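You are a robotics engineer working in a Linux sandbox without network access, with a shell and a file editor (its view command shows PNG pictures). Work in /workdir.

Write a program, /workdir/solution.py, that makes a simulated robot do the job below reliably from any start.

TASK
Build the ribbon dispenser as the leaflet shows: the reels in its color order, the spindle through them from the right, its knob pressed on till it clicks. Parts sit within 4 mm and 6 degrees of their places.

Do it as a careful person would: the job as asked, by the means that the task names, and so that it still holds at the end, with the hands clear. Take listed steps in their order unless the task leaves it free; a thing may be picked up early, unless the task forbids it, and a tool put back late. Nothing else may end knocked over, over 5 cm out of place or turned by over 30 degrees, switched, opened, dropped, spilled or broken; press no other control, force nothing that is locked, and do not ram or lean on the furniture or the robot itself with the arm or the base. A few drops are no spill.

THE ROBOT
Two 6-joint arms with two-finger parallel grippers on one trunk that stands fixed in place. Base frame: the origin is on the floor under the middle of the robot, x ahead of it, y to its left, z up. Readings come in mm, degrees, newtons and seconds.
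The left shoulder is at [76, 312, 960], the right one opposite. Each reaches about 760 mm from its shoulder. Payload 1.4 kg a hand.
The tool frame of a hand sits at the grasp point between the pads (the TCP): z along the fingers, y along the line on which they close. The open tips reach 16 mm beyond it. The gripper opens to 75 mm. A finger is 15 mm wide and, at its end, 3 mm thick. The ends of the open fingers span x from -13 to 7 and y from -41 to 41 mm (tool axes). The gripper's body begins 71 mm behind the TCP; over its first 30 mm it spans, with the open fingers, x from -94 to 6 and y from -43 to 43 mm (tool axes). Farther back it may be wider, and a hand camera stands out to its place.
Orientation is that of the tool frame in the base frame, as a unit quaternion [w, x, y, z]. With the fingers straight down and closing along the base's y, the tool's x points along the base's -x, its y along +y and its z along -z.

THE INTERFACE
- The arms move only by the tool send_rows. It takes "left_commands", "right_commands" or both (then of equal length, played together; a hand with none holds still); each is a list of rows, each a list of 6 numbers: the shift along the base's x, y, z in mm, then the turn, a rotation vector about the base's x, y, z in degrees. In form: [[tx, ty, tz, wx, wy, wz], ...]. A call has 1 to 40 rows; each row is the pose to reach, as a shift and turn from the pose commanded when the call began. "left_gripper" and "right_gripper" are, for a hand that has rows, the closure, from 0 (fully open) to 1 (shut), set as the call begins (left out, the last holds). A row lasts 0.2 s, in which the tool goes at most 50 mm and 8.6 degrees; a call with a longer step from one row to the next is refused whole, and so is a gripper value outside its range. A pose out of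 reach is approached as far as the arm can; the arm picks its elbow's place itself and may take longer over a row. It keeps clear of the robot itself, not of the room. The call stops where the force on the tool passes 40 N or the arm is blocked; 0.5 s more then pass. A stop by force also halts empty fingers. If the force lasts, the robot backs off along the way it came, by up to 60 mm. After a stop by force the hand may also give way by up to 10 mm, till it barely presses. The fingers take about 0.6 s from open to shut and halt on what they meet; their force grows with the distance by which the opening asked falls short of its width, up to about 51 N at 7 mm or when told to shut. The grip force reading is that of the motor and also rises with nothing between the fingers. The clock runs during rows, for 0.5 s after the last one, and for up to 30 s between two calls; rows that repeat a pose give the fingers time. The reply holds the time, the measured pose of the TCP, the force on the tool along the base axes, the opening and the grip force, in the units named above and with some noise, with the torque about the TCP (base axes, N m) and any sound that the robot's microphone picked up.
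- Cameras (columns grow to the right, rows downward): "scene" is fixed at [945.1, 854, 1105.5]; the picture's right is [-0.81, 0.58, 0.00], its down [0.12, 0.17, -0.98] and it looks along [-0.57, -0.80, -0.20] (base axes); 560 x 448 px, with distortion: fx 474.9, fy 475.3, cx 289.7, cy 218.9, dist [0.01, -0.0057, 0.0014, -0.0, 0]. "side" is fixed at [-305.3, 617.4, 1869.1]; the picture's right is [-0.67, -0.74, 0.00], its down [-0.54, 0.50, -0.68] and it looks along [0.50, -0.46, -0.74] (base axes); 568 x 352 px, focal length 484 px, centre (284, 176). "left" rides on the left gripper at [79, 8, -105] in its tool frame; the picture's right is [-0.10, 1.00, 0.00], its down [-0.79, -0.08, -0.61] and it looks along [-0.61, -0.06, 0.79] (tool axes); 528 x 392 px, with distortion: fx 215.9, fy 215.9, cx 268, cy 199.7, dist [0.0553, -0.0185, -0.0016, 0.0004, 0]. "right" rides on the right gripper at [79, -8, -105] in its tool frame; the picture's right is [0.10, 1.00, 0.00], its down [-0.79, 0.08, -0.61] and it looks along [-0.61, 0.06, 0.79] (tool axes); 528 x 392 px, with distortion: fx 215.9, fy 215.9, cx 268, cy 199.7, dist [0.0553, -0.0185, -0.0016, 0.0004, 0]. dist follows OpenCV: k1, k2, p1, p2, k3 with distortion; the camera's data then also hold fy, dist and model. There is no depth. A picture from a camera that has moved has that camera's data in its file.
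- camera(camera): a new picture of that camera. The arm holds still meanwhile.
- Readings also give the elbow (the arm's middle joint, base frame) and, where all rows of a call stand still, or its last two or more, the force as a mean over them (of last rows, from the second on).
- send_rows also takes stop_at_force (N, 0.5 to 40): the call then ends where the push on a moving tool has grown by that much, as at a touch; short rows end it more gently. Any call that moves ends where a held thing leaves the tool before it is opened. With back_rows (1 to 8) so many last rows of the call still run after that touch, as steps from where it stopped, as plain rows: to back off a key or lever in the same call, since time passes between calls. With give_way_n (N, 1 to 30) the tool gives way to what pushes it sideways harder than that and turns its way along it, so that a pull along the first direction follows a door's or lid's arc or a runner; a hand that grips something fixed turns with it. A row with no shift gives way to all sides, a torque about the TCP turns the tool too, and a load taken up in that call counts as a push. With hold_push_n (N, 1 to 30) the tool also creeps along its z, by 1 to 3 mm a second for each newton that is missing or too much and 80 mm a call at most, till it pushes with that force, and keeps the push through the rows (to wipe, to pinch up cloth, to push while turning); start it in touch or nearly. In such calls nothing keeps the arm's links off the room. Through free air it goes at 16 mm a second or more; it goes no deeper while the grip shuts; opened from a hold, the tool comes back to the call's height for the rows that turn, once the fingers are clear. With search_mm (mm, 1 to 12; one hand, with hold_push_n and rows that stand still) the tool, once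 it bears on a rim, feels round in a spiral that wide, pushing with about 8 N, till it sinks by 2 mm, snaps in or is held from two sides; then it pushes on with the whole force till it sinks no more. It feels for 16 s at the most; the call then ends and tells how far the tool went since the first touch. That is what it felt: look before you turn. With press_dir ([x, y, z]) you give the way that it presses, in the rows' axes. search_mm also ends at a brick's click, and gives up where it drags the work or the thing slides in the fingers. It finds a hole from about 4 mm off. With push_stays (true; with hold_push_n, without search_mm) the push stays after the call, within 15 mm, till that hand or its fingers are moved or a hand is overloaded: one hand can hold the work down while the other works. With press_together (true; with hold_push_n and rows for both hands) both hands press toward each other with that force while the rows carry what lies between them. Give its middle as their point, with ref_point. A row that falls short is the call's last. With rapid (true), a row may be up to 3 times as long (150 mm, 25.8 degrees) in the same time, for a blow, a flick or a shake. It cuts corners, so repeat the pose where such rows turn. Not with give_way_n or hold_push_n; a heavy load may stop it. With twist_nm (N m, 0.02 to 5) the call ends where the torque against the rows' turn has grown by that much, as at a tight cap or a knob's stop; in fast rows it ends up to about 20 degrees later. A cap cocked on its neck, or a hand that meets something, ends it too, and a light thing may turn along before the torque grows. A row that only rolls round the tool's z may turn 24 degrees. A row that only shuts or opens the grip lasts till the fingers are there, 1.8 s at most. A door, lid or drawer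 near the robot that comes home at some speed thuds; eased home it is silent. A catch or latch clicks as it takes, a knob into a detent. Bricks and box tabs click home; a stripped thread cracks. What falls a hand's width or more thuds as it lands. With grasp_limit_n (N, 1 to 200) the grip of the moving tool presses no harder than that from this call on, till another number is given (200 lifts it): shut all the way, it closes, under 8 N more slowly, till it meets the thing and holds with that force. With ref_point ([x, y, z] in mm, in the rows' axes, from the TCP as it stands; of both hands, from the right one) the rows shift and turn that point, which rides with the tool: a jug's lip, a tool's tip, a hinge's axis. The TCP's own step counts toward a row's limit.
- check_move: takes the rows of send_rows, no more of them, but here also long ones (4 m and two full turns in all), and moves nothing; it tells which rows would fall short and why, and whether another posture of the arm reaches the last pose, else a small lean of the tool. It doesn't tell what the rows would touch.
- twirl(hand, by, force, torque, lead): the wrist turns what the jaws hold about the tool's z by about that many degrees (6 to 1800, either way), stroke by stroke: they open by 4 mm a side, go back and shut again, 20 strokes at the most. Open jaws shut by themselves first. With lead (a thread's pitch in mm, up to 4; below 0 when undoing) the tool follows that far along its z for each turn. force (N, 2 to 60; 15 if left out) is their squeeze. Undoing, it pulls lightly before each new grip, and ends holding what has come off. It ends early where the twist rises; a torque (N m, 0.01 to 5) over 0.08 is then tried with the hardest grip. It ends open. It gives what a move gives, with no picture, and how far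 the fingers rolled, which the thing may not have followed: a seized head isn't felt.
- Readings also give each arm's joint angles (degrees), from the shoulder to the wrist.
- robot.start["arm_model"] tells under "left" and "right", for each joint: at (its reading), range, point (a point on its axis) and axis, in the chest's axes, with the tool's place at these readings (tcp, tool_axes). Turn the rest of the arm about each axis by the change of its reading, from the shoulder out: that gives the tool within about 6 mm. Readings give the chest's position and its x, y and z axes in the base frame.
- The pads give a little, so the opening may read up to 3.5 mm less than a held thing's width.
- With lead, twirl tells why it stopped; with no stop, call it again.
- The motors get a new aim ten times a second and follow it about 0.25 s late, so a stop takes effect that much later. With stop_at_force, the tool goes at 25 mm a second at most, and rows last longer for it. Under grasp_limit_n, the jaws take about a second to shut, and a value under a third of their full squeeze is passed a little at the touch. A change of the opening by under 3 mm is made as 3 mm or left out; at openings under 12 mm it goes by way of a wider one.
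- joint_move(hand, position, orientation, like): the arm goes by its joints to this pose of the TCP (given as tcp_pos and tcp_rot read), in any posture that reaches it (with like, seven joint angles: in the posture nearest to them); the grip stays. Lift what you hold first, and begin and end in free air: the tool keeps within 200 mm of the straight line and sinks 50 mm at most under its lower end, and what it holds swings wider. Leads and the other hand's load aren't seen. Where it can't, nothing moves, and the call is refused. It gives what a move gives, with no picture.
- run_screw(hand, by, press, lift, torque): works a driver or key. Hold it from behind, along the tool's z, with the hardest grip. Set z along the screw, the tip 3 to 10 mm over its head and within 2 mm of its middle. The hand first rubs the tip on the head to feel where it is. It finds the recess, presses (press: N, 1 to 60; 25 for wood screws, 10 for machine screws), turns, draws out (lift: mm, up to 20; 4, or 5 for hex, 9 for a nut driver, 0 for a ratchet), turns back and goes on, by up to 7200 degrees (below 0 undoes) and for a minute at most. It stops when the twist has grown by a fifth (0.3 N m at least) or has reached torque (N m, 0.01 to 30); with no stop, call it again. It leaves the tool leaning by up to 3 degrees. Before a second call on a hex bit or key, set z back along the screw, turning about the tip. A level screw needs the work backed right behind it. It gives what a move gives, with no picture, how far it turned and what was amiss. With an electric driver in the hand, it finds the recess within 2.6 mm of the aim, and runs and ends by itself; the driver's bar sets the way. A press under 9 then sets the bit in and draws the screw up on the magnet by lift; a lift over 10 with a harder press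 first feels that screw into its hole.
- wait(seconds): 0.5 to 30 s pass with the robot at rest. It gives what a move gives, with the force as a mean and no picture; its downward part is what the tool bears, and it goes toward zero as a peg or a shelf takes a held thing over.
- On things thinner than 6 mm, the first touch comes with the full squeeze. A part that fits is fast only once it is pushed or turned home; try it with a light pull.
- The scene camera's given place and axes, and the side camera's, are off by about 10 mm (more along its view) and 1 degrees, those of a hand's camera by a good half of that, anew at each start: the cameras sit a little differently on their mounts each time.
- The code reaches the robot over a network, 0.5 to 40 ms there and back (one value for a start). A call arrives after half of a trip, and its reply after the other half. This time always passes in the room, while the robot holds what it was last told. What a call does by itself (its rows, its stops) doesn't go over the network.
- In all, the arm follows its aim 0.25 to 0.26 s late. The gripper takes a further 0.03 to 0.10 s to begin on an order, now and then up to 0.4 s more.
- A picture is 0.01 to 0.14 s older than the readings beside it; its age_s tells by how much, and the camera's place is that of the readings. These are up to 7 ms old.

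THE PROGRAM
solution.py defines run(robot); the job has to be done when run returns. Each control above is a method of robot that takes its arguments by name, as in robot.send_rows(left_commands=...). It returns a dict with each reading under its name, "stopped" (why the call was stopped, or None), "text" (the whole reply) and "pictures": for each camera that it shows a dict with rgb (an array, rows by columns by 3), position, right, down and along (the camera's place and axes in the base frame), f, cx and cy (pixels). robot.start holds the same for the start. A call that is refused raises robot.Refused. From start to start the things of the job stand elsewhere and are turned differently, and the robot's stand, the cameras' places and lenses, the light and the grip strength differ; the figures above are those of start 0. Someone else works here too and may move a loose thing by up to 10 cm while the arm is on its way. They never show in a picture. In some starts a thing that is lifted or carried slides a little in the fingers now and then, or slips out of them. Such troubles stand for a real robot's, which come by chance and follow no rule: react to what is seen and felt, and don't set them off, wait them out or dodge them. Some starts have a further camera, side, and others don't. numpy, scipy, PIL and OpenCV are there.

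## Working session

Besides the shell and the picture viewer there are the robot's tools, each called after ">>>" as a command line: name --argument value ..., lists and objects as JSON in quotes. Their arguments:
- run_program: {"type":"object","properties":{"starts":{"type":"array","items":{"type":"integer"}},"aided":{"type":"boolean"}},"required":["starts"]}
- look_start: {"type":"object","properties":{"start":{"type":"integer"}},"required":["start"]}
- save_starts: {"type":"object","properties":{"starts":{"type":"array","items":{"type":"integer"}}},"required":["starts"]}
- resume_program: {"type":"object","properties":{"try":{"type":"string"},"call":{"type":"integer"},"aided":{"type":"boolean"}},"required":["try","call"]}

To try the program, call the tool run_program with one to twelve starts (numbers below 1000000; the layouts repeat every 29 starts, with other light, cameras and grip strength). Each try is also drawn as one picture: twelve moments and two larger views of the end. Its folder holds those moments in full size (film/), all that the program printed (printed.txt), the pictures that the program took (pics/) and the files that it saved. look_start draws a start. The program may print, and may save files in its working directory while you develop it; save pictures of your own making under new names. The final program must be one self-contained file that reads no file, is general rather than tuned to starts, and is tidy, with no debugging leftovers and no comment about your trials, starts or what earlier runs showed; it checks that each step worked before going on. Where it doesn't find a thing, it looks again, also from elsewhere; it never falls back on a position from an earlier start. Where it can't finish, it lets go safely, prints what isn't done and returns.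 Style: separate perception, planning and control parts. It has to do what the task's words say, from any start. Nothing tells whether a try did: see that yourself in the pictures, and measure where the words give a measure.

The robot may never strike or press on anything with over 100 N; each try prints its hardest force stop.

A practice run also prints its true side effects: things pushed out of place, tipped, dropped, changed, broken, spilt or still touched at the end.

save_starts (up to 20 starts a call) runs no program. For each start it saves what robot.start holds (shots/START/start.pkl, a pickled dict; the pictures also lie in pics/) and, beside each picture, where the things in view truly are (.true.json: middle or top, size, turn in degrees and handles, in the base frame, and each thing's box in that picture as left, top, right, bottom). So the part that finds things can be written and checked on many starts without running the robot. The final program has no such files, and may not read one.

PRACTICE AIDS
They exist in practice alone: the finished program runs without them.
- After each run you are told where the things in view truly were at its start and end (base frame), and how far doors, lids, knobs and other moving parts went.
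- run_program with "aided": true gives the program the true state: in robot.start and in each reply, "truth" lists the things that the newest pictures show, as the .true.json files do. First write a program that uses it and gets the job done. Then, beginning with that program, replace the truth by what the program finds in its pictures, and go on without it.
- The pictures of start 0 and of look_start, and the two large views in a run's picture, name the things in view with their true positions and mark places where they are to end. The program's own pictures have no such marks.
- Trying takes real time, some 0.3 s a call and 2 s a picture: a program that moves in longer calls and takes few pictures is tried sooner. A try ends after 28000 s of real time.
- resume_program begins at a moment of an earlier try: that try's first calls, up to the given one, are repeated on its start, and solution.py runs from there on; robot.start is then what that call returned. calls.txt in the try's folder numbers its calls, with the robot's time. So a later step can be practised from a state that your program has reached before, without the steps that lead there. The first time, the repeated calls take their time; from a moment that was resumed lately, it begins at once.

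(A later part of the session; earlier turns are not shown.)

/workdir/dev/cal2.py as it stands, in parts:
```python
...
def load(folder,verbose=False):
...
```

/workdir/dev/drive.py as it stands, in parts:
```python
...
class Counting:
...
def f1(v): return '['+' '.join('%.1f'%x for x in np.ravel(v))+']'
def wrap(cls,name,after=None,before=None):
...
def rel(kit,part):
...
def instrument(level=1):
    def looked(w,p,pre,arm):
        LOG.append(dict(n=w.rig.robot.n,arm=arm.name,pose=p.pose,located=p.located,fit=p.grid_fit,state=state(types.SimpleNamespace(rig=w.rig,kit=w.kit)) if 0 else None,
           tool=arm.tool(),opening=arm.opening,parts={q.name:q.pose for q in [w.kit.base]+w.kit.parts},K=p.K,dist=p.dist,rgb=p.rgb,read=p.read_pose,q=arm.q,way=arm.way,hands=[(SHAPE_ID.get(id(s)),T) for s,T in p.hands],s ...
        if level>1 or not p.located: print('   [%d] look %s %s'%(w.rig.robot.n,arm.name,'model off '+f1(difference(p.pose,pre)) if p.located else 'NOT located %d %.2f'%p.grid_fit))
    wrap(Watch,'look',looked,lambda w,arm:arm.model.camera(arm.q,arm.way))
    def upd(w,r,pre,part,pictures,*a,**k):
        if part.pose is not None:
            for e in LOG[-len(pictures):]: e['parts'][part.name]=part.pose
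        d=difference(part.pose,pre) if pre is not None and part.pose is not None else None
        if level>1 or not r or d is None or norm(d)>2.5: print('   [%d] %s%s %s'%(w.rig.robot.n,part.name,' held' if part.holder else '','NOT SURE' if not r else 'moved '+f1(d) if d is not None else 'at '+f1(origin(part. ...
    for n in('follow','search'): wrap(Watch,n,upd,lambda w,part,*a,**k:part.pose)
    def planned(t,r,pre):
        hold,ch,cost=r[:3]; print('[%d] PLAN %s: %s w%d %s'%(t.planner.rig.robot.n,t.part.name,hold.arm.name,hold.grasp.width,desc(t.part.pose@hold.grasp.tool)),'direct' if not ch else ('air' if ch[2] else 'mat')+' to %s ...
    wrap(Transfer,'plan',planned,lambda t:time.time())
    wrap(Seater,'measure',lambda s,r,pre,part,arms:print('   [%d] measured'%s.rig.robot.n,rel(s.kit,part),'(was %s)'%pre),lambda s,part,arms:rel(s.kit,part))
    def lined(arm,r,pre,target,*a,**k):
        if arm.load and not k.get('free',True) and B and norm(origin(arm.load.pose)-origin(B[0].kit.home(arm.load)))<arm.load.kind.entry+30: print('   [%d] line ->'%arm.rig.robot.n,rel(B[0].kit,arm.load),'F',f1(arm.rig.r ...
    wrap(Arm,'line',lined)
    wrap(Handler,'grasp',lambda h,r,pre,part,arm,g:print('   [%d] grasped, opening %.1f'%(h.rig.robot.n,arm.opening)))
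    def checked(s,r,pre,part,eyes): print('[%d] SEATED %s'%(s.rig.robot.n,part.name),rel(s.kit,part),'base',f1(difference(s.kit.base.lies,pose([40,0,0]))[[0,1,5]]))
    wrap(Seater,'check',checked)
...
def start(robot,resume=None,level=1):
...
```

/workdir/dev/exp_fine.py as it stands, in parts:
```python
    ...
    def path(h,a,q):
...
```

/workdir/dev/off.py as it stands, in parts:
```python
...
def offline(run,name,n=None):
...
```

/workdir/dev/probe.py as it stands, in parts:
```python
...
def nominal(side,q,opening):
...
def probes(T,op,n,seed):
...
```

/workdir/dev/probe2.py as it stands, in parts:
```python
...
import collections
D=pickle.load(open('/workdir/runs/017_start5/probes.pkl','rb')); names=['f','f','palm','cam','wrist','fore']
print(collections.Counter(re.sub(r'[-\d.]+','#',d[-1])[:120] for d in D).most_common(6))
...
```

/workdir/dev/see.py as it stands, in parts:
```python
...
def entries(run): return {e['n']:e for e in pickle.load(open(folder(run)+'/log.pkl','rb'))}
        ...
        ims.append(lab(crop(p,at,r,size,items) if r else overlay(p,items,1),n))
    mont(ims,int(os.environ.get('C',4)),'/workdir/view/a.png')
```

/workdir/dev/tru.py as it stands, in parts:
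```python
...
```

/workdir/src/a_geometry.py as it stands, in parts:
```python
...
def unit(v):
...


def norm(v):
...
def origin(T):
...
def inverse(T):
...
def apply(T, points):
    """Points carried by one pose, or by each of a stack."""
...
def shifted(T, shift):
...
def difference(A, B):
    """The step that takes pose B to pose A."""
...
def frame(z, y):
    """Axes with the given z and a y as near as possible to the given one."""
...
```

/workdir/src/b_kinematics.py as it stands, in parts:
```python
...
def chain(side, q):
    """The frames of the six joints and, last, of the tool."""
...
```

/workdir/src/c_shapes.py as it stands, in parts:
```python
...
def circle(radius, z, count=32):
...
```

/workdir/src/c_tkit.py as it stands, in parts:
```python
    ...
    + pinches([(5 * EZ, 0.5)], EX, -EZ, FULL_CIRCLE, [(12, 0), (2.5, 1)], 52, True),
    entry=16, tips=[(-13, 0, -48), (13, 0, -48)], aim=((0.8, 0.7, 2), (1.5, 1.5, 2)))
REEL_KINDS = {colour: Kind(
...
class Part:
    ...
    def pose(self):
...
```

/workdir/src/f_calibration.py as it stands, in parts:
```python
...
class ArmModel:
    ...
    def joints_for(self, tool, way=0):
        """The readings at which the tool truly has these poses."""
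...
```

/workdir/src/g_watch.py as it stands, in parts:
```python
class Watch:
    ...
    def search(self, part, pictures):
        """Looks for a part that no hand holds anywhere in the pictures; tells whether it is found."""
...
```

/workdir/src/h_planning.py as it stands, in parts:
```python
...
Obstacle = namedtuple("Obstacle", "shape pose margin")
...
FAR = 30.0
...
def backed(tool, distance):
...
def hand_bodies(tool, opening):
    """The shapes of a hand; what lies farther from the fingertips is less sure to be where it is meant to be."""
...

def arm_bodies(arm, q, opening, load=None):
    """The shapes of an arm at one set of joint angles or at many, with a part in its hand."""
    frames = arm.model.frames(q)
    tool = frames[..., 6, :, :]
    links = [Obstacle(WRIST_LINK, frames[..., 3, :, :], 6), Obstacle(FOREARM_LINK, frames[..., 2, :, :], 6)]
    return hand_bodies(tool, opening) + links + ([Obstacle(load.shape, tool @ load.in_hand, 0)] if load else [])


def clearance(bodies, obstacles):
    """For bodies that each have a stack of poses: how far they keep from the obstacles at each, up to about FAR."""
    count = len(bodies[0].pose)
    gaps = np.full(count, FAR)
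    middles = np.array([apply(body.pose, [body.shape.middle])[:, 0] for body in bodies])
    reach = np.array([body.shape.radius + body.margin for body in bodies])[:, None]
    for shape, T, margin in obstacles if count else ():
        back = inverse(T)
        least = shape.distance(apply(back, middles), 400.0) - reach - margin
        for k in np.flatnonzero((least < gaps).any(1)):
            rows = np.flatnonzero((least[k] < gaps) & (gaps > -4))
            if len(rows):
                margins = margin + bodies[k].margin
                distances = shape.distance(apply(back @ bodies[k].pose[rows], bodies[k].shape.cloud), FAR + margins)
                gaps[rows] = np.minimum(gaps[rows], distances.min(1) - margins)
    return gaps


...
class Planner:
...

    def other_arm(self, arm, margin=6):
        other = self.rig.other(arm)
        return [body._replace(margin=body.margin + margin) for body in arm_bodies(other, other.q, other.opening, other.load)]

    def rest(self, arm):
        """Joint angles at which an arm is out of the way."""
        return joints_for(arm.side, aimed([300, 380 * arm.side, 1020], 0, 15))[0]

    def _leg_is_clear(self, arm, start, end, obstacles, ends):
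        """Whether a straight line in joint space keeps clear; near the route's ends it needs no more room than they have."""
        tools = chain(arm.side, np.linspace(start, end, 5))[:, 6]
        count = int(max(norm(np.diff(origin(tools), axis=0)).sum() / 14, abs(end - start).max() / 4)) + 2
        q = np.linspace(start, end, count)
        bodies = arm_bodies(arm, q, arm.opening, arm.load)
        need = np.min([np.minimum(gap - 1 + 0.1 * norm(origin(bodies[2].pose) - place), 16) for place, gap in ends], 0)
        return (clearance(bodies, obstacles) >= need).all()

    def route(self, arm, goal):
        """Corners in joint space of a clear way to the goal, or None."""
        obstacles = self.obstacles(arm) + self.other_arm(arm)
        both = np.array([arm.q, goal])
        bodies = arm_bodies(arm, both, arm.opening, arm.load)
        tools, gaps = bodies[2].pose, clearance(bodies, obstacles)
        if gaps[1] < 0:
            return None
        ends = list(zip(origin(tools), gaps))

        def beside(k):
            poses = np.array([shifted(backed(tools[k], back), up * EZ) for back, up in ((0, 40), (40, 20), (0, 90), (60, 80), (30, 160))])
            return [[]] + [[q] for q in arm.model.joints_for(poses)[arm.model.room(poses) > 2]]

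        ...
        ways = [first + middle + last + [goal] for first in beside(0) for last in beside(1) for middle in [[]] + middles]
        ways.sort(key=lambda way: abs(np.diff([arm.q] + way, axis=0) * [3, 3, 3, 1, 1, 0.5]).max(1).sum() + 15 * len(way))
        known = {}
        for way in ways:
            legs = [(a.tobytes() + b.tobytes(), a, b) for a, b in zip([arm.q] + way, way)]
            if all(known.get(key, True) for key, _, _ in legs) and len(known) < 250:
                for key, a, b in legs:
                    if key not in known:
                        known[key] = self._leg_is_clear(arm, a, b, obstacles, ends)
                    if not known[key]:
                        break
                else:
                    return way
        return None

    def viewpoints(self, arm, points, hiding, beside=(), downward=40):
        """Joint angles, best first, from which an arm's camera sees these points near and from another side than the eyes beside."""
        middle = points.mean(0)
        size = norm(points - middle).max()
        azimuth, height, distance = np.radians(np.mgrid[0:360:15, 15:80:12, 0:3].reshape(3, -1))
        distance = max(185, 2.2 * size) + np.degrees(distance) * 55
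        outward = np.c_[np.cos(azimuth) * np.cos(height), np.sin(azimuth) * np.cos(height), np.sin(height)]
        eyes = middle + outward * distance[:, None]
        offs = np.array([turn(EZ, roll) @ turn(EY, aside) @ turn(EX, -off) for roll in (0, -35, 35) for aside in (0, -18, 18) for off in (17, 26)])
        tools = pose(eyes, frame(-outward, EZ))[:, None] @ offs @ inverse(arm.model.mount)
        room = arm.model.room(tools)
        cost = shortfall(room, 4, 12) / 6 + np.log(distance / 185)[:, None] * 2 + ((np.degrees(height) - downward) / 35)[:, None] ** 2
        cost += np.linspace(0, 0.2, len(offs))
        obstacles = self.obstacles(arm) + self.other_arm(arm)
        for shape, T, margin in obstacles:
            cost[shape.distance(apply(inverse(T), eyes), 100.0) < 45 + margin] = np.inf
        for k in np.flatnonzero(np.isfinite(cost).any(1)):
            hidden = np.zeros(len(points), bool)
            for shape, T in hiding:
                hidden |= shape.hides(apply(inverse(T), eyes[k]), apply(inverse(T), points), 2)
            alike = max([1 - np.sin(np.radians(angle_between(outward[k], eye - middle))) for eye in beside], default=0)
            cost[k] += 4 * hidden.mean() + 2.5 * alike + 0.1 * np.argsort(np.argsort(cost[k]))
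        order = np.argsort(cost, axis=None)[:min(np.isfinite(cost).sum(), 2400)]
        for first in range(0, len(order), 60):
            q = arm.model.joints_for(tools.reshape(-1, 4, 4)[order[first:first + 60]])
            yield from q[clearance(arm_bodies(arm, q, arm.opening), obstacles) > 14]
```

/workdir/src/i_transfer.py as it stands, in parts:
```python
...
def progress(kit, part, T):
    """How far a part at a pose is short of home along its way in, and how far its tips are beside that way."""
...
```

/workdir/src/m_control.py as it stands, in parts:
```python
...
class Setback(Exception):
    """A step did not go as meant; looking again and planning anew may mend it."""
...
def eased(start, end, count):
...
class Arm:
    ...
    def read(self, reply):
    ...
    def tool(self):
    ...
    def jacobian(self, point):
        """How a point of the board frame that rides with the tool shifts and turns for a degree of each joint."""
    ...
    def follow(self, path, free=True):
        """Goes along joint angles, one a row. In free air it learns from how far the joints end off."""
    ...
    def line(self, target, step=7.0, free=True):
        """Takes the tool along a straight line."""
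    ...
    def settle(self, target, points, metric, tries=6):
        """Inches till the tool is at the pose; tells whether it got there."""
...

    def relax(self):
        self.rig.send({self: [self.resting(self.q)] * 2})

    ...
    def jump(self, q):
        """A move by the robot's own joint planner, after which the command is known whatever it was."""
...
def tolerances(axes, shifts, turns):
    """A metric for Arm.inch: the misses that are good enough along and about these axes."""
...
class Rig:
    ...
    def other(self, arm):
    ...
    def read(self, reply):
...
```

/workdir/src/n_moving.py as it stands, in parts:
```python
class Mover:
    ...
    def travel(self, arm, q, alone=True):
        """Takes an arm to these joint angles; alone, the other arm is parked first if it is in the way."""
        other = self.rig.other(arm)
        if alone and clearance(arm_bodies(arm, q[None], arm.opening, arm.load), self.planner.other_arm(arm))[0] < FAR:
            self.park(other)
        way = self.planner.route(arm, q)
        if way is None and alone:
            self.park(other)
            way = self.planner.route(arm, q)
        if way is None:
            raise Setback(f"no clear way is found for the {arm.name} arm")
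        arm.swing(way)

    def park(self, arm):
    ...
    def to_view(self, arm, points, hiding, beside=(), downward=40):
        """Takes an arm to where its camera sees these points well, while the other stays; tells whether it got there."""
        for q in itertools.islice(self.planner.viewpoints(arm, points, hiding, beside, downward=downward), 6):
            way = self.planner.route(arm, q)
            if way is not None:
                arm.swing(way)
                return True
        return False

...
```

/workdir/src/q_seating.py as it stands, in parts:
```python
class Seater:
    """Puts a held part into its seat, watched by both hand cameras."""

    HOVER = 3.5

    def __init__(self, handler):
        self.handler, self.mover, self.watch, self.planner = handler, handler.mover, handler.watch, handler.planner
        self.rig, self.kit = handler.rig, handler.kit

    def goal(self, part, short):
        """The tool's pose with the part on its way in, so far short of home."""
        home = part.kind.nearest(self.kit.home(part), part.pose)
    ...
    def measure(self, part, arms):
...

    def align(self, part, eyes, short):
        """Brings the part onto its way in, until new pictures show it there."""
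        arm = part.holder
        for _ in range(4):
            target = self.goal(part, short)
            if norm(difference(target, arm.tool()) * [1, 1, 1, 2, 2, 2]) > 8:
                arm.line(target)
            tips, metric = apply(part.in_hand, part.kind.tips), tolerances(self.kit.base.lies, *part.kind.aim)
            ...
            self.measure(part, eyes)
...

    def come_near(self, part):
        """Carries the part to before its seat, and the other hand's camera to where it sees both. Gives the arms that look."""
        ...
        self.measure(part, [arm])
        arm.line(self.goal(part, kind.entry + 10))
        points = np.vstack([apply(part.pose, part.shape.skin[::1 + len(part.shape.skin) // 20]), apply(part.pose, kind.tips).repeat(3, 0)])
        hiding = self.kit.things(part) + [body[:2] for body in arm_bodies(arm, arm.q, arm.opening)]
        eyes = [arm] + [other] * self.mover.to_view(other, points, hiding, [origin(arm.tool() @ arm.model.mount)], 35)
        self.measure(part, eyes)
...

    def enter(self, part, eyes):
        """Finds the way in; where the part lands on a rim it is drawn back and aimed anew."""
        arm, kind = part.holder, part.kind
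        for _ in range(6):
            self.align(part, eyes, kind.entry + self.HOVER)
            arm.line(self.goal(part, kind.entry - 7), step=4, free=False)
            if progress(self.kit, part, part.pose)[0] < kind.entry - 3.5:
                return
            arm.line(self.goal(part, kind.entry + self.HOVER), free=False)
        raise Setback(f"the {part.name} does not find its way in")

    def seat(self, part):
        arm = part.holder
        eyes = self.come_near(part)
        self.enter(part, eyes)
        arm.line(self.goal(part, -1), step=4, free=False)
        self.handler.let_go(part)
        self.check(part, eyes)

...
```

```bash
cd /workdir; cat >> dev/probe2.py <<'EOF'
print(sorted(float(re.search(r'short by ([\d.]+) mm',d[-1]).group(1)) for d in D if 'other arm' in d[-1])[::3])
for qc,q,op,V,G,t in D:
    if "robot's body" in t: print(joints_for(-1,V)[0],joints_for(-1,G)[0],t[28:230])
for s in st:
    if s[1].min()>18:
        print(s[1].min().round(),s[3],'wrist dist',norm(origin(chain(1,s[2])[3:6])-origin(chain(-1,s[3])[3:6])), 'w-p',s[1][2:,2:].ravel().round())
EOF
python3 dev/probe2.py | tail -n +13 | cut -c1-300
```

```text
[3.0, 4.0, 6.0, 9.0, 12.0, 15.0, 17.0, 19.0, 20.0, 22.0, 25.0, 26.0, 27.0, 28.0, 30.0, 30.0, 32.0, 35.0, 38.0, 41.0, 44.0, 45.0, 46.0, 48.0, 49.0, 57.0, 61.0, 65.0, 67.0, 71.0, 76.0, 79.0, 82.0, 86.0, 91.0, 94.0, 96.0, 101.0, 110.0, 113.0, 128.0]
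[ 64.88  46.1  141.85 -64.72 132.86 -88.13] [ 64.99  25.16 123.27 -25.15 132.95 -88.05]  row 1 (row 1: the arm would meet the robot's body; short by 28.0 mm and 9.0 degrees; another posture of the arm reaches the last pose)
[ 76.25  27.19 151.54 -39.63 158.16 -38.25] [ 67.32  40.79 118.36 -32.98 151.55 -52.5 ]  row 1 (row 1: the arm would meet the robot's body; short by 6.0 mm and 2.0 degrees; another posture of the arm reaches the last pose)
[ 73.11  12.96 125.96  41.28 154.06  95.29] [ 65.55  35.85  89.9   39.31 153.08  78.41]  row 1, 2 (row 1: the arm would meet the robot's body; short by 19.0 mm and 3.0 degrees; another posture of the arm reaches the last pose)
[ 68.47  51.37 117.77 -38.88 137.71 -71.25] [ 56.    30.65 117.28 -24.6  127.69 -81.41]  row 1 (row 1: the arm would meet the robot's body; short by 6.0 mm and 1.0 degrees; another posture of the arm reaches the last pose)
[ 75.88   9.32 147.25 -12.26 127.68 -85.2 ] [ 60.38  15.61 118.42   2.55 117.75 -99.4 ]  row 1, 2 (row 1: the arm would meet the robot's body; short by 33.0 mm and 12.0 degrees; no clear posture reaches the last pose from here; it does with the tool turned by [10.0, -9.0, 7.0] degrees abou
[  56.68   -1.77  165.17  -26.57   97.58 -106.47] [  53.24   -2.65  131.02    8.16   95.21 -108.99]  row 1 (row 1: the arm would meet the robot's body; short by 28.0 mm and 13.0 degrees; another posture of the arm reaches the last pose)
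55.0 [ 36.45  46.61 119.89 -21.73 101.82 -57.31] wrist dist [278.66 247.36 247.36] w-p [105. 150.  77.  85. 119. 150.  58.  63. 150. 150. 134. 126. 150. 150. 150. 147.]
31.0 [ 26.28  22.81  68.56  68.96  61.62 -87.67] wrist dist [247.55 216.73 216.73] w-p [ 71. 132. 134. 150. 119. 150. 150. 150.  48. 123. 119. 150.  78. 150. 136. 150.]
34.0 [ 58.98  27.13 121.23  14.95 142.35  23.91] wrist dist [241.11 238.15 238.15] w-p [ 80. 150. 114. 145.  34.  98.  36.  99. 127. 150. 150. 150. 150. 150. 148. 150.]
25.0 [ 37.04   9.23 118.6   43.63  91.86 -75.12] wrist dist [144.24 133.49 133.49] w-p [ 25.  60.  32.  99.  69. 142.  86. 150.  61. 107.  54.  79. 102. 132.  62.  85.]
39.0 [ 36.89  30.96 139.21 -51.18 129.86  55.24] wrist dist [269.59 201.72 201.72] w-p [ 44. 100.  53.  97. 115. 149. 101. 150. 118. 150. 117. 124. 150. 150. 150. 125.]
27.0 [ 41.03   2.52 111.83  58.73  90.7   96.11] wrist dist [148.37 140.71 140.71] w-p [ 33.  88.  66. 138.  84. 106. 108. 150.  53.  82.  66.  99.  70.  53.  66. 103.]
20.0 [ 22.89  19.18  98.03  20.23  95.97 -24.58] wrist dist [145.69 124.04 124.04] w-p [ 23.  71.  43.  84. 108. 150. 120. 150.  44.  84.  45.  66. 112. 150.  82.  88.]
53.0 [ 30.15   9.75 133.1   18.85  76.46  90.92] wrist dist [205.67 184.33 184.33] w-p [ 53.  73.  53. 108. 103. 102. 120. 150. 110.  93.  94. 113. 147. 127. 101. 116.]
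62.0 [17.27 21.87 74.47 30.76 65.01 -7.61] wrist dist [190.84 195.69 195.69] w-p [ 67.  65. 115. 150. 133. 149. 150. 150.  67.  72.  98. 105. 122. 142. 118. 124.]
21.0 [ 33.12   0.05 106.7   56.75  88.97 -32.73] wrist dist [169.56 149.68 149.68] w-p [ 28.  99.  67. 150.  78. 150. 126. 150.  21. 114.  56. 117.  55. 132.  61. 120.]
33.0 [19.86 35.96 87.83 31.84 73.47  3.61] wrist dist [174.13 165.82 165.82] w-p [ 37.  51.  50.  70. 121. 144. 137. 145.  90. 119.  60.  65. 150. 150. 117. 109.]
26.0 [21.7  51.67 69.93 51.45 58.52 11.33] wrist dist [195.64 189.17 189.17] w-p [ 38.  31.  35.  41. 109. 115. 121. 126. 114. 110.  61.  54. 150. 150. 132.  99.]
20.0 [ 22.63  36.21  65.26  53.13  86.14 -43.47] wrist dist [140.46 137.8  137.8 ] w-p [ 24.  73.  58.  94. 104. 150. 124. 150.  50.  99.  57.  60. 117. 150.  86.  87.]
41.0 [ 27.62  18.83 133.26   4.23  53.22  10.68] wrist dist [224.39 199.9  199.9 ] w-p [ 43. 116.  48.  79.  95. 150. 123. 146. 118. 150.  98. 105. 150. 150. 111. 118.]
```

```bash
cd /workdir; cat > solution.py <<'EOF'
import sys
sys.path.insert(0,'/workdir/dev')
from drive import *
@guarded
def run(robot):
    b=start(robot,'/workdir/runs/016_start5/state_near.pkl',level=1); r=b.rig.robot
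    part=b.kit.posts[0]; arm=part.holder; eyes=[arm]; b.mover.park(b.rig.other(arm))
    for k,off in enumerate([(2,2),(-2,-2),(0,-3),(3,0),(-1,3),(1,-1.5)]):
        arm.line(shifted(b.seater.goal(part,40),[*off,0])); arm.line(shifted(b.seater.goal(part,20),[*off,0])); print('FROM',rel(b.kit,part)); t=r.last['t']
        rep=r.send_rows(left_commands=[[0]*6]*(3 if k%2 else 1),search_mm=4,hold_push_n=(6,6,10,10,15,15)[k],press_dir=[0,0,-1]); b.rig.read(rep)
        if k==0: print(rep['text'],list(rep))
        print('SEARCH',off,'%.1fs'%(rep['t']-t),rep['stopped'],rel(b.kit,part),rep['left_contact_force'])
        rep=r.send_rows(left_commands=[[0,0,k*5,0,0,0] for k in range(1,13)]); b.rig.read(rep)
        arm.jump(arm.q); b.seater.measure(part,eyes); print('   base',f1(difference(b.kit.base.lies,pose([40,0,0]))))
EOF
```

```text
(no output)
```

>>> resume_program --try "016_start5" --call 54 --aided true

```text
start 5: the program ran to its end; ended at 270 s after 37 calls; force stops 0; side effects: ribbon post is still touched; picture: runs/018_start5/film.png
truly, at the start (base frame, mm): dispenser base middle [455.0, 10.0, 771.0], turned -90.0 degrees; end post middle [505.0, 210.0, 799.0], turned -90.0 degrees; end post middle [505.0, 290.0, 799.0], turned -90.0 degrees; ribbon reel middle [403.0, -187.0, 760.0], turned 33.0 degrees; ribbon reel middle [341.0, 388.0, 760.0], turned -65.0 degrees; ribbon reel middle [398.0, -378.0, 760.0], turned 34.0 degrees; ribbon reel middle [299.0, 225.0, 760.0], turned 7.0 degrees; ribbon reel middle [410.0, 260.0, 760.0], turned -122.0 degrees; reel spindle middle [309.0, 5.0, 765.0], turned -180.0 degrees; top rail middle [586.0, -310.0, 758.0], turned -172.0 degrees; spindle knob middle [278.0, -223.0, 759.0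], turned -18.0 degrees; ribbon dispenser board middle [415.0, 10.0, 752.0], turned -90.0 degrees
truly, at the end (base frame, mm): dispenser base middle [454.0, 10.0, 771.0], turned -91.0 degrees; end post middle [437.0, -68.0, 824.0], turned -89.0 degrees; end post middle [505.0, 290.0, 799.0], turned -90.0 degrees; ribbon reel middle [404.0, -187.0, 760.0], turned 33.0 degrees; ribbon reel middle [341.0, 388.0, 760.0], turned -65.0 degrees; ribbon reel middle [399.0, -378.0, 760.0], turned 34.0 degrees; ribbon reel middle [299.0, 225.0, 760.0], turned 7.0 degrees; ribbon reel middle [410.0, 260.0, 760.0], turned -122.0 degrees; reel spindle middle [310.0, 4.0, 765.0], turned -180.0 degrees; top rail middle [586.0, -309.0, 757.0], turned -172.0 degrees; spindle knob middle [279.0, -223.0, 759.0], turned -18.0 degrees; ribbon dispenser board middle [416.0, 10.0, 752.0], turned -90.0 degrees; ribbon dispenser leaflet middle [735.0, 37.0, 873.0], turned -97.0 degrees
ow', "left joints allow a turn about the tool's z of", 'the left tool went since the first touch', 'chest position', 'chest axes', 'truth', 'pictures']
SEARCH (2, 2) 18.4s None tips [5.9 -1.8 12.8 5.8 -1.8 14.6] turn [-1.5 -3.9 0.1] [4.0, -4.7, 9.5]
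   [61] measured tips [-12.1 4.3 27.8 -12.1 4.1 27.8] turn [-0.3 -0.0 -0.5] (was tips [-10.5 4.5 27.3 -10.5 4.6 27.4] turn [0.2 -0.2 0.2])
   base [0.5 0.0 0.0 0.0 -0.0 0.5]
FROM tips [-2.5 -1.1 19.5 -2.5 -1.1 19.5] turn [0.1 -0.0 -0.2]
   [64] the left tool went since the first touch: [0.4, 0.2, 0.5]
SEARCH (-2, -2) 18.2s None tips [0.7 -6.8 14.7 0.6 -6.4 16.8] turn [-4.1 -4.7 0.8] [2.3, -0.6, 7.5]
   [67] measured tips [-21.1 3.4 21.6 -21.1 3.5 21.6] turn [-1.7 -0.1 0.1] (was tips [-20.2 4.2 21.8 -20.2 4.3 21.9] turn [-1.4 -0.3 0.2])
   base [0.6 0.1 0.0 0.0 -0.0 0.5]
FROM tips [-0.4 -3.4 19.8 -0.4 -3.4 19.7] turn [0.1 0.1 -0.1]
   [70] the left tool went since the first touch: [0.1, 0.3, -1.0]
SEARCH (0, -3) 18.2s None tips [2.9 -3.4 11.9 2.8 -3.3 13.9] turn [0.2 -4.4 0.2] [-0.2, 0.7, 9.0]
   [73] measured tips [-13.2 1.8 30.7 -13.2 2.1 30.7] turn [1.2 0.1 0.7] (was tips [-12.7 0.8 30.2 -12.7 1.0 30.5] turn [1.2 -0.6 0.4])
   base [0.3 -0.3 0.0 0.0 -0.0 0.2]
FROM tips [1.9 1.3 17.9 1.9 1.3 17.8] turn [0.2 0.2 0.1]
   [76] the left tool went since the first touch: [0.3, 0.1, -0.6]
SEARCH (3, 0) 18.4s None tips [6.3 -2.3 12.2 6.2 -2.2 14.2] turn [-0.7 -4.4 0.2] [-1.4, 2.7, 8.4]
   [79] measured tips [-11.4 3.9 25.2 -11.4 4.1 25.3] turn [0.5 -0.3 0.4] (was tips [-11.5 4.0 25.3 -11.5 4.1 25.4] turn [0.6 -0.2 0.4])
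   base [0.3 -0.4 0.0 0.0 -0.0 0.1]
FROM tips [-2.1 2.8 20.1 -2.1 2.8 20.2] turn [-0.1 -0.2 -0.0]
   [82] the left tool went since the first touch: [0.3, 0.3, -0.8]
SEARCH (-1, 3) 18.7s None tips [3.7 -2.5 12.2 3.6 -2.5 14.3] turn [-1.1 -4.7 0.1] [3.2, -3.9, 10.6]
   [85] measured tips [-13.6 3.7 19.2 -13.6 3.9 20.1] turn [0.1 -1.9 0.4] (was tips [-14.9 4.0 21.1 -14.9 4.2 21.3] turn [0.2 -0.5 0.4])
   base [0.2 -0.4 0.0 0.0 -0.0 0.0]
FROM tips [1.4 0.2 17.5 1.4 0.3 17.5] turn [0.2 0.1 0.2]
   [88] the left tool went since the first touch: [0.8, 0.1, 0.6]
SEARCH (1, -1.5) 18.1s None tips [8.8 -9.2 14.1 8.6 -8.7 17.0] turn [-4.8 -6.3 1.0] [4.0, -4.8, 10.4]
   [91] base moved [-2.1 0.6 0.0 0.0 0.0 -1.4]
   [91] measured tips [-14.7 2.4 19.0 -14.7 3.2 19.7] turn [-1.4 -1.6 1.7] (was tips [-19.1 4.0 19.3 -19.1 4.2 19.7] turn [-1.4 -1.0 0.3])
   base [-1.9 0.2 0.0 0.0 -0.0 -1.3]
calls 91 pictures 6 real 239
```

```bash
cd /workdir; grep -v "^left_\|^right_\|^chest" runs/018_start5/printed.txt | head -22 | cut -c1-420
```

```text
FROM tips [1.9 2.7 18.1 1.9 2.7 18.1] turn [0.2 0.2 -0.2]
   [58] the left tool went since the first touch: [0.8, 0.8, -0.7]
t: 134.7
left joints allow a turn about the tool's z of: [170.0, -70.0]
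the left tool went since the first touch: [0.8, 0.8, -0.7]
SEARCH (2, 2) 18.4s None tips [5.9 -1.8 12.8 5.8 -1.8 14.6] turn [-1.5 -3.9 0.1] [4.0, -4.7, 9.5]
   [61] measured tips [-12.1 4.3 27.8 -12.1 4.1 27.8] turn [-0.3 -0.0 -0.5] (was tips [-10.5 4.5 27.3 -10.5 4.6 27.4] turn [0.2 -0.2 0.2])
   base [0.5 0.0 0.0 0.0 -0.0 0.5]
FROM tips [-2.5 -1.1 19.5 -2.5 -1.1 19.5] turn [0.1 -0.0 -0.2]
   [64] the left tool went since the first touch: [0.4, 0.2, 0.5]
SEARCH (-2, -2) 18.2s None tips [0.7 -6.8 14.7 0.6 -6.4 16.8] turn [-4.1 -4.7 0.8] [2.3, -0.6, 7.5]
   [67] measured tips [-21.1 3.4 21.6 -21.1 3.5 21.6] turn [-1.7 -0.1 0.1] (was tips [-20.2 4.2 21.8 -20.2 4.3 21.9] turn [-1.4 -0.3 0.2])
   base [0.6 0.1 0.0 0.0 -0.0 0.5]
FROM tips [-0.4 -3.4 19.8 -0.4 -3.4 19.7] turn [0.1 0.1 -0.1]
   [70] the left tool went since the first touch: [0.1, 0.3, -1.0]
SEARCH (0, -3) 18.2s None tips [2.9 -3.4 11.9 2.8 -3.3 13.9] turn [0.2 -4.4 0.2] [-0.2, 0.7, 9.0]
   [73] measured tips [-13.2 1.8 30.7 -13.2 2.1 30.7] turn [1.2 0.1 0.7] (was tips [-12.7 0.8 30.2 -12.7 1.0 30.5] turn [1.2 -0.6 0.4])
   base [0.3 -0.3 0.0 0.0 -0.0 0.2]
FROM tips [1.9 1.3 17.9 1.9 1.3 17.8] turn [0.2 0.2 0.1]
   [76] the left tool went since the first touch: [0.3, 0.1, -0.6]
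SEARCH (3, 0) 18.4s None tips [6.3 -2.3 12.2 6.2 -2.2 14.2] turn [-0.7 -4.4 0.2] [-1.4, 2.7, 8.4]
   [79] measured tips [-11.4 3.9 25.2 -11.4 4.1 25.3] turn [0.5 -0.3 0.4] (was tips [-11.5 4.0 25.3 -11.5 4.1 25.4] turn [0.6 -0.2 0.4])
```

```bash
cd /workdir; python3 - <<'EOF'
p='/workdir/src/m_control.py'; s=open(p).read()
s=s.replace('''    def relax(self):''','''    def stroke_for(self, point, direction):
        """The one joint that takes a point most nearly this way: its degrees for each mm gained, and the point's shift for that."""
        J = self.jacobian(point)
        gain = direction @ J[:3]
        k = np.argmax(abs(gain) / norm(J[:3].T) - 0.3 / np.maximum(abs(gain), 1e-3))
        return np.eye(6)[k] / gain[k], J[:3, k] / gain[k]

    def relax(self):''')
open(p,'w').write(s)
p='/workdir/src/q_seating.py'; s=open(p).read()
old=s[s.index("    def align(self"):s.index("    def come_near")]
new='''    def aim(self, part, aside):
        """Brings the part to where a stroke of one joint takes it into its seat's mouth; gives that stroke for each mm."""
        arm, kind, axes = part.holder, part.kind, self.kit.base.lies[:3, :3]
        way_in = axes @ kind.way_in
        stroke, slant = arm.stroke_for(apply(part.pose, kind.tips).mean(0), way_in)
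        target = shifted(self.goal(part, kind.entry), aside - self.HOVER * slant)
        metric = tolerances(axes, *kind.aim)
        metric[:3, :3] = metric[:3, :3] @ (np.eye(3) + np.outer(way_in - slant, way_in))
        if norm(difference(target, arm.tool()) * [1, 1, 1, 2, 2, 2]) > 8:
            arm.line(target)
        arm.settle(target, apply(part.in_hand, kind.tips), metric, 10)
        return stroke

'''
s=s.replace(old,new)
old=s[s.index("    def enter(self"):s.index("    def seat(self")]
new='''    def enter(self, part, eyes):
        """Finds the way in; where the part lands on a rim it is drawn back and aimed anew, a little to one side."""
        arm, kind = part.holder, part.kind
        for attempt in range(12):
            aside = self.planner.random.normal(size=3) * kind.aim[0] * (kind.way_in == 0) * (attempt % 3 > 0)
            if attempt % 3 == 0:
                self.aim(part, aside)
                self.measure(part, eyes)
            stroke = self.aim(part, aside)
            start = arm.q
            length = progress(self.kit, part, part.pose)[0] - kind.entry + 6
            arm.follow(eased(start, start + length * stroke, 4), free=False)
            if progress(self.kit, part, part.pose)[0] < kind.entry - 2.2:
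                return
            arm.follow([arm.q - self.HOVER * stroke], free=False)
        raise Setback(f"the {part.name} does not find its way in")

'''
s=s.replace(old,new).replace("HOVER = 3.5","HOVER = 5.0").replace("kind.entry + 10","kind.entry + 9"); open(p,'w').write(s)
p='/workdir/src/c_tkit.py'; s=open(p).read()
s=s.replace("aim=((0.8, 0.7, 2), (1.5, 1.5, 2))","aim=((0.45, 0.4, 3.5), (2.5, 2.5, 3))"); open(p,'w').write(s)
p='/workdir/dev/drive.py'; s=open(p).read()
s=s.replace("    wrap(Arm,'line',lined)\n","""    wrap(Arm,'follow',lined)
    def aimed_(s,r,pre,part,aside):
        arm=part.holder; w=s.kit.base.lies[:3,:3]@part.kind.way_in; sl=arm.stroke_for(apply(part.pose,part.kind.tips).mean(0),w)[1]; old=part.in_hand; h=progress(s.kit,part,part.pose)[0]-part.kind.entry
        part.in_hand=inverse(arm.tool())@shifted(part.pose,sl*h); print('   [%d] aimed in %d, J%d, hover %.1f'%(s.rig.robot.n,s.rig.robot.n-pre,np.argmax(abs(r))+1,h),rel(s.kit,part),'aside',f1(aside)); part.in_hand=old
    wrap(Seater,'aim',aimed_,lambda s,*a:s.rig.robot.n)
""").replace("def lined(arm,r,pre,target,*a,**k):\n        if arm.load and not k.get('free',True)","def lined(arm,r,pre,path,free=True):\n        if arm.load and not free"); open(p,'w').write(s)
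EOF
cat > solution.py <<'EOF'
import sys
sys.path.insert(0,'/workdir/dev')
from drive import *
@guarded
def run(robot):
    b=start(robot,'/workdir/runs/016_start5/state_near.pkl',level=1); r=b.rig.robot
    part=b.kit.posts[0]; arm=part.holder; eyes=b.rig.arms
    for k in range(7):
        n=r.n; b.seater.enter(part,eyes); print('ENTERED',r.n-n)
        if k==0: arm.line(b.seater.goal(part,-1),step=4,free=False); b.seater.measure(part,eyes)
        arm.line(b.seater.goal(part,32),free=False)
EOF
```

```text
(no output)
```

>>> resume_program --try "016_start5" --call 54 --aided true

```text
start 5: the program ran to its end; ended at 134 s after 22 calls; force stops 0; side effects: ribbon post is still touched; picture: runs/019_start5/film.png
truly, at the start (base frame, mm): dispenser base middle [455.0, 10.0, 771.0], turned -90.0 degrees; end post middle [505.0, 210.0, 799.0], turned -90.0 degrees; end post middle [505.0, 290.0, 799.0], turned -90.0 degrees; ribbon reel middle [403.0, -187.0, 760.0], turned 33.0 degrees; ribbon reel middle [341.0, 388.0, 760.0], turned -65.0 degrees; ribbon reel middle [398.0, -378.0, 760.0], turned 34.0 degrees; ribbon reel middle [299.0, 225.0, 760.0], turned 7.0 degrees; ribbon reel middle [410.0, 260.0, 760.0], turned -122.0 degrees; reel spindle middle [309.0, 5.0, 765.0], turned -180.0 degrees; top rail middle [586.0, -310.0, 758.0], turned -172.0 degrees; spindle knob middle [278.0, -223.0, 759.0], turned -18.0 degrees; ribbon dispenser board middle [415.0, 10.0, 752.0], turned -90.0 degrees
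truly, at the end (base frame, mm): dispenser base middle [455.0, 10.0, 771.0], turned -90.0 degrees; end post middle [455.0, -72.0, 819.0], turned -91.0 degrees; end post middle [505.0, 290.0, 799.0], turned -90.0 degrees; ribbon reel middle [403.0, -187.0, 760.0], turned 33.0 degrees; ribbon reel middle [341.0, 388.0, 760.0], turned -65.0 degrees; ribbon reel middle [398.0, -378.0, 760.0], turned 34.0 degrees; ribbon reel middle [299.0, 225.0, 760.0], turned 7.0 degrees; ribbon reel middle [410.0, 260.0, 760.0], turned -122.0 degrees; reel spindle middle [309.0, 5.0, 765.0], turned -180.0 degrees; top rail middle [586.0, -310.0, 758.0], turned -172.0 degrees; spindle knob middle [278.0, -223.0, 759.0], turned -18.0 degrees; ribbon dispenser board middle [415.0, 10.0, 752.0], turned -90.0 degrees; ribbon dispenser leaflet middle [735.0, 37.0, 873.0], turned -97.0 degrees
   [64] aimed in 10, J2, hover 4.3 tips [-0.5 -0.0 16.0 -0.6 0.5 16.0] turn [-0.6 0.1 1.2] aside [0.0 -0.0 0.0]
   [66] measured tips [0.1 -1.9 20.5 0.1 -1.3 20.4] turn [-0.6 0.1 1.3] (was tips [0.4 -1.2 20.3 0.4 -0.6 20.3] turn [-0.6 0.1 1.2])
   [74] aimed in 8, J2, hover 5.1 tips [0.1 0.4 16.0 0.1 -0.3 16.0] turn [0.3 0.1 -1.5] aside [0.0 -0.0 0.0]
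   [75] left hand out of reach, approached as far as the arm can: row 3 (row 3: the arm would meet the other arm; short by 4.0 mm and 0.0 degrees)
Traceback (most recent call last):
  File "/workdir/dev/drive.py", line 85, in run
    try: f(robot)
         ~^^^^^^^
  File "solution.py", line 9, in run
    n=r.n; b.seater.enter(part,eyes); print('ENTERED',r.n-n)
           ~~~~~~~~~~~~~~^^^^^^^^^^^
  File "/workdir/src/q_seating.py", line 62, in enter
    arm.follow(eased(start, start + length * stroke, 4), free=False)
    ~~~~~~~~~~^^^^^^^^^^^^^^^^^^^^^^^^^^^^^^^^^^^^^^^^^^^^^^^^^^^^^^
  File "/workdir/dev/drive.py", line 38, in new
    r=old(self,*a,**k)
  File "/workdir/src/m_control.py", line 68, in follow
    self.rig.send({self: commands + 2 * commands[-1:] + [self.resting(path[-1])]})
    ~~~~~~~~~~~~~^^^^^^^^^^^^^^^^^^^^^^^^^^^^^^^^^^^^^^^^^^^^^^^^^^^^^^^^^^^^^^^^^
  File "/workdir/src/m_control.py", line 188, in send
    raise Setback(f"a move ended early ({reply['stopped'] or 'out of reach'})")
lib.Setback: a move ended early (out of reach)
calls 76 pictures 2 real 20
```

```bash
cd /workdir; cat > dev/p.sh <<'EOF'
#!/bin/bash
# p.sh run [grep pattern]
f=$(ls -d /workdir/runs/$1* | head -1)/printed.txt
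grep -E "${2:-.}" $f | sed 's/^ *//; s/ (was.*//; s/ aside \[-*0.0 -*0.0 -*0.0\]//; s/-0\.0/0/g; s/ 0\.0/ 0/g' | cut -c1-${W:-170}
EOF
chmod +x dev/p.sh; dev/p.sh 019 | head -70
```

```text
[64] aimed in 10, J2, hover 4.3 tips [-0.5 0 16.0 -0.6 0.5 16.0] turn [-0.6 0.1 1.2]
[66] measured tips [0.1 -1.9 20.5 0.1 -1.3 20.4] turn [-0.6 0.1 1.3]
[74] aimed in 8, J2, hover 5.1 tips [0.1 0.4 16.0 0.1 -0.3 16.0] turn [0.3 0.1 -1.5]
[75] left hand out of reach, approached as far as the arm can: row 3 (row 3: the arm would meet the other arm; short by 4.0 mm and 0 degrees)
Traceback (most recent call last):
File "/workdir/dev/drive.py", line 85, in run
try: f(robot)
~^^^^^^^
File "solution.py", line 9, in run
n=r.n; b.seater.enter(part,eyes); print('ENTERED',r.n-n)
~~~~~~~~~~~~~~^^^^^^^^^^^
File "/workdir/src/q_seating.py", line 62, in enter
arm.follow(eased(start, start + length * stroke, 4), free=False)
~~~~~~~~~~^^^^^^^^^^^^^^^^^^^^^^^^^^^^^^^^^^^^^^^^^^^^^^^^^^^^^^
File "/workdir/dev/drive.py", line 38, in new
r=old(self,*a,**k)
File "/workdir/src/m_control.py", line 68, in follow
self.rig.send({self: commands + 2 * commands[-1:] + [self.resting(path[-1])]})
~~~~~~~~~~~~~^^^^^^^^^^^^^^^^^^^^^^^^^^^^^^^^^^^^^^^^^^^^^^^^^^^^^^^^^^^^^^^^^
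File "/workdir/src/m_control.py", line 188, in send
raise Setback(f"a move ended early ({reply['stopped'] or 'out of reach'})")
lib.Setback: a move ended early (out of reach)
calls 76 pictures 2 real 20
```

```bash
cd /workdir; cat > dev/t2.py <<'EOF'
from off import *
from probe import nominal
b=offline('016','near'); L,R=b.rig.arms; E=entries('019'); L.q=E[65]['q']
np.set_printoptions(precision=0)
for dq in (0,1,2.5):
    A=nominal(1,L.q+[0,dq,0,0,0,0],12); Bb=nominal(-1,R.command[None],75)
    print(np.array([[clearance([c],[a])[0] for c in Bb] for a in A]).min(0), np.array([[clearance([c],[a])[0] for c in Bb] for a in A]).min(1))
S=pickle.load(open('/workdir/dev/probes.pkl','rb')); ok=np.array([s[1] for s in S if not s[0]])
sym=np.minimum(ok,ok.transpose(0,2,1)); print('least clearance among poses in reach'); print(np.percentile(sym,1,axis=0))
def segd(a,b,c,d):
    s=np.linspace(0,1,25)[:,None]; return norm((a+s*(b-a))[:,None]-(c+s*(d-c))).min()
def pts(side,q):
    F=chain(side,q); T=F[6]; return origin(F[2]),origin(F[3]),origin(F[4]),apply(T,[-44,0,-90]),apply(T,[-44,0,-44]),origin(T)
def table(ql,qr):
    a,c=pts(1,ql),pts(-1,qr); sg=[(0,1),(1,2),(2,3),(2,5),(5,5)]; return np.array([[segd(a[i],a[j],c[k],c[l]) for k,l in sg] for i,j in sg])
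t=np.array([table(s[2],s[3]) for s in S if not s[0]]); print(np.minimum(t,t.transpose(0,2,1)).min(0))
print(table(L.q+[0,2,0,0,0,0],R.command))
EOF
python3 dev/t2.py
```

```text
[ 11.  68.  19.  94. 103. 123.] [ 53.  26.  11.  76.  43. 145.]
[ 14.  67.  25.  94. 104. 126.] [ 54.  26.  14.  78.  39. 140.]
[ 13.  67.  34.  95. 106. 129.] [ 56.  25.  13.  81.  39. 133.]
least clearance among poses in reach
[[ -8.  -8. -20. -13.   2.  59.]
 [ -8.  -8. -15. -11.   8.  52.]
 [-20. -15. -17. -20.   3.  40.]
 [-13. -11. -20. -16.  -3.  46.]
 [  2.   8.   3.  -3.  30.  38.]
 [ 59.  52.  40.  46.  38.  88.]]
[[ 73.  73. 107. 107. 145.]
 [ 73. 100. 100.  82.  82.]
 [107. 100.  54.  21.  21.]
 [107.  82.  21.   1.   4.]
 [145.  82.  21.   4.  11.]]
[[216. 230. 218. 232. 252.]
 [214. 210. 169. 176. 185.]
 [216. 205. 145. 122. 122.]
 [216. 209. 157. 109. 109.]
 [311. 259. 190. 111. 111.]]
```

```bash
cd /workdir; cat > dev/t2.py <<'EOF'
from probe import *
D=pickle.load(open('/workdir/runs/017_start5/probes.pkl','rb'))
im=np.full((420,620,3),255,np.uint8)
P=lambda d,c:(int(d*2.4)+10,int(330-c*4))
for x in range(0,260,50): cv2.line(im,P(x,-30),P(x,80),(220,220,220)); cv2.putText(im,str(x),P(x,-21),0,.4,(0,0,0))
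for y in range(-20,81,20): cv2.line(im,P(0,y),P(250,y),(220,220,220)); cv2.putText(im,str(y),P(0,y),0,.4,(0,0,0))
for qc,q,op,V,G,t in D:
    if 'row 1' in t: continue
    m=re.search(r'row 2: the arm would meet the other.*?short by ([\d.]+) mm',t)
    if not m and 'short' in t: continue
    s=float(m.group(1)) if m else 0; d=unit(origin(V)-origin(G)); A=nominal(1,qc,op); tcp=origin(chain(1,qc)[6])
    T=shifted(G,np.outer(np.linspace(s,150,12),d)); c=clearance(nominal(-1,joints_for(-1,T)[0],50),A); dist=norm(origin(T)-tcp)
    if m: cv2.circle(im,P(dist[0],c[0]),3,(255,0,0),-1)
    for a,b_ in list(zip(dist,c))[1 if m else 0:]: cv2.circle(im,P(a,b_),1,(0,140,0),-1)
cv2.imwrite('/workdir/view/a.png',im[...,::-1])
EOF
python3 dev/t2.py
```

```text
(no output)
```

View /workdir/view/a.png

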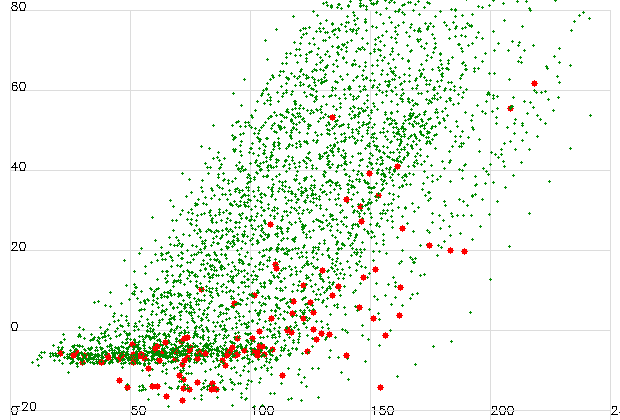

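```bash
cd /workdir; python3 - <<'EOF'
p='/workdir/src/h_planning.py'; s=open(p).read()
old=s[s.index("def arm_bodies"):s.index("def clearance")]
new='''def arm_bodies(arm, q, opening, load=None, as_read=False):
    """The shapes of an arm at one set of joint angles or at many, with a part in its hand.

    as_read places them as the robot's own guard against its other arm does: by the readings, in its base frame.
    """
    frames = chain(arm.side, q) if as_read else arm.model.frames(q)
    tool = frames[..., 6, :, :]
    links = [Obstacle(WRIST_LINK, frames[..., 3, :, :], 6), Obstacle(FOREARM_LINK, frames[..., 2, :, :], 6)]
    return hand_bodies(tool, opening) + links + ([Obstacle(load.shape, tool @ load.in_hand, 0)] if load else [])


'''
s=s.replace(old,new)
old=s[s.index("    def other_arm("):s.index("    def rest(")]
new='''    def other_arm(self, arm, margin=6, later=(), as_read=False):
        """The other arm's shapes as it stands, and at joint angles that it will have later."""
        other = self.rig.other(arm)
        return [body._replace(margin=body.margin + margin) for q in [other.q, *later]
                for body in arm_bodies(other, q, other.opening, None if as_read else other.load, as_read)]

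    def gauge(self, arm, margin=6, later=()):
        """A function that gives the arm's clearance from everything for a stack of joint angles."""
        obstacles, guarded = self.obstacles(arm) + self.other_arm(arm, margin, later), self.other_arm(arm, margin, later, True)
        near = origin(chain(-arm.side, self.rig.other(arm).q)[6])

        def gaps(q):
            result = clearance(arm_bodies(arm, q, arm.opening, arm.load), obstacles)
            rows = (norm(origin(chain(arm.side, q)[:, 6]) - near) > 90) & (result > -4)
            result[rows] = np.minimum(result[rows], clearance(arm_bodies(arm, q[rows], arm.opening, as_read=True), guarded))
            return result
        return gaps

'''
s=s.replace(old,new)
old=s[s.index("    def _leg_is_clear"):s.index("        def beside")]
new='''    def _leg_is_clear(self, arm, start, end, gaps, ends):
        """Whether a straight line in joint space keeps clear; near the route's ends it needs no more room than they have."""
        tools = chain(arm.side, np.linspace(start, end, 5))[:, 6]
        count = int(max(norm(np.diff(origin(tools), axis=0)).sum() / 14, abs(end - start).max() / 4)) + 2
        q = np.linspace(start, end, count)
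        places = origin(arm.model.frames(q)[:, 6])
        return (gaps(q) >= np.min([np.minimum(gap - 1 + 0.1 * norm(places - place), 16) for place, gap in ends], 0)).all()

    def route(self, arm, goal):
        """Corners in joint space of a clear way to the goal, or None."""
        gaps, both = self.gauge(arm), np.array([arm.q, goal])
        tools = arm.model.frames(both)[:, 6]
        ends = list(zip(origin(tools), gaps(both)))
        if ends[1][1] < -2:
            return None

'''
s=s.replace(old,new).replace("self._leg_is_clear(arm, a, b, obstacles, ends)","self._leg_is_clear(arm, a, b, gaps, ends)")
s=s.replace("def viewpoints(self, arm, points, hiding, beside=(), downward=40):","def viewpoints(self, arm, points, hiding, beside=(), downward=40, later=()):")
s=s.replace('''        obstacles = self.obstacles(arm) + self.other_arm(arm)
        for shape, T, margin in obstacles:''','''        gaps = self.gauge(arm, 20, later)
        for shape, T, margin in self.obstacles(arm) + self.other_arm(arm, 20, later):''')
s=s.replace("yield from q[clearance(arm_bodies(arm, q, arm.opening), obstacles) > 14]","yield from q[gaps(q) > 14]")
open(p,'w').write(s)
p='/workdir/src/n_moving.py'; s=open(p).read()
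s=s.replace("beside=(), downward=40):","beside=(), downward=40, later=()):").replace("beside, downward=downward)","beside, downward, later)")
s=s.replace("if alone and clearance(arm_bodies(arm, q[None], arm.opening, arm.load), self.planner.other_arm(arm))[0] < FAR:","if alone and clearance(arm_bodies(arm, q[None], arm.opening, arm.load), self.planner.other_arm(arm, 50))[0] < FAR:")
open(p,'w').write(s)
p='/workdir/src/q_seating.py'; s=open(p).read()
s=s.replace("        eyes = [arm] + [other] * self.mover.to_view(other, points, hiding, [origin(arm.tool() @ arm.model.mount)], 35)",
"""        later = arm.model.joints_for(np.array([self.goal(part, -10), backed(self.goal(part, 0), STAND_OFF)]))
        eyes = [arm] + [other] * self.mover.to_view(other, points, hiding, [origin(arm.tool() @ arm.model.mount)], 35, later)""")
open(p,'w').write(s)
EOF
sed -i 's/eyes=b.rig.arms$/eyes=b.seater.come_near(part); save(b,"near"); print(len(eyes))/' solution.py
```

```text
(no output)
```

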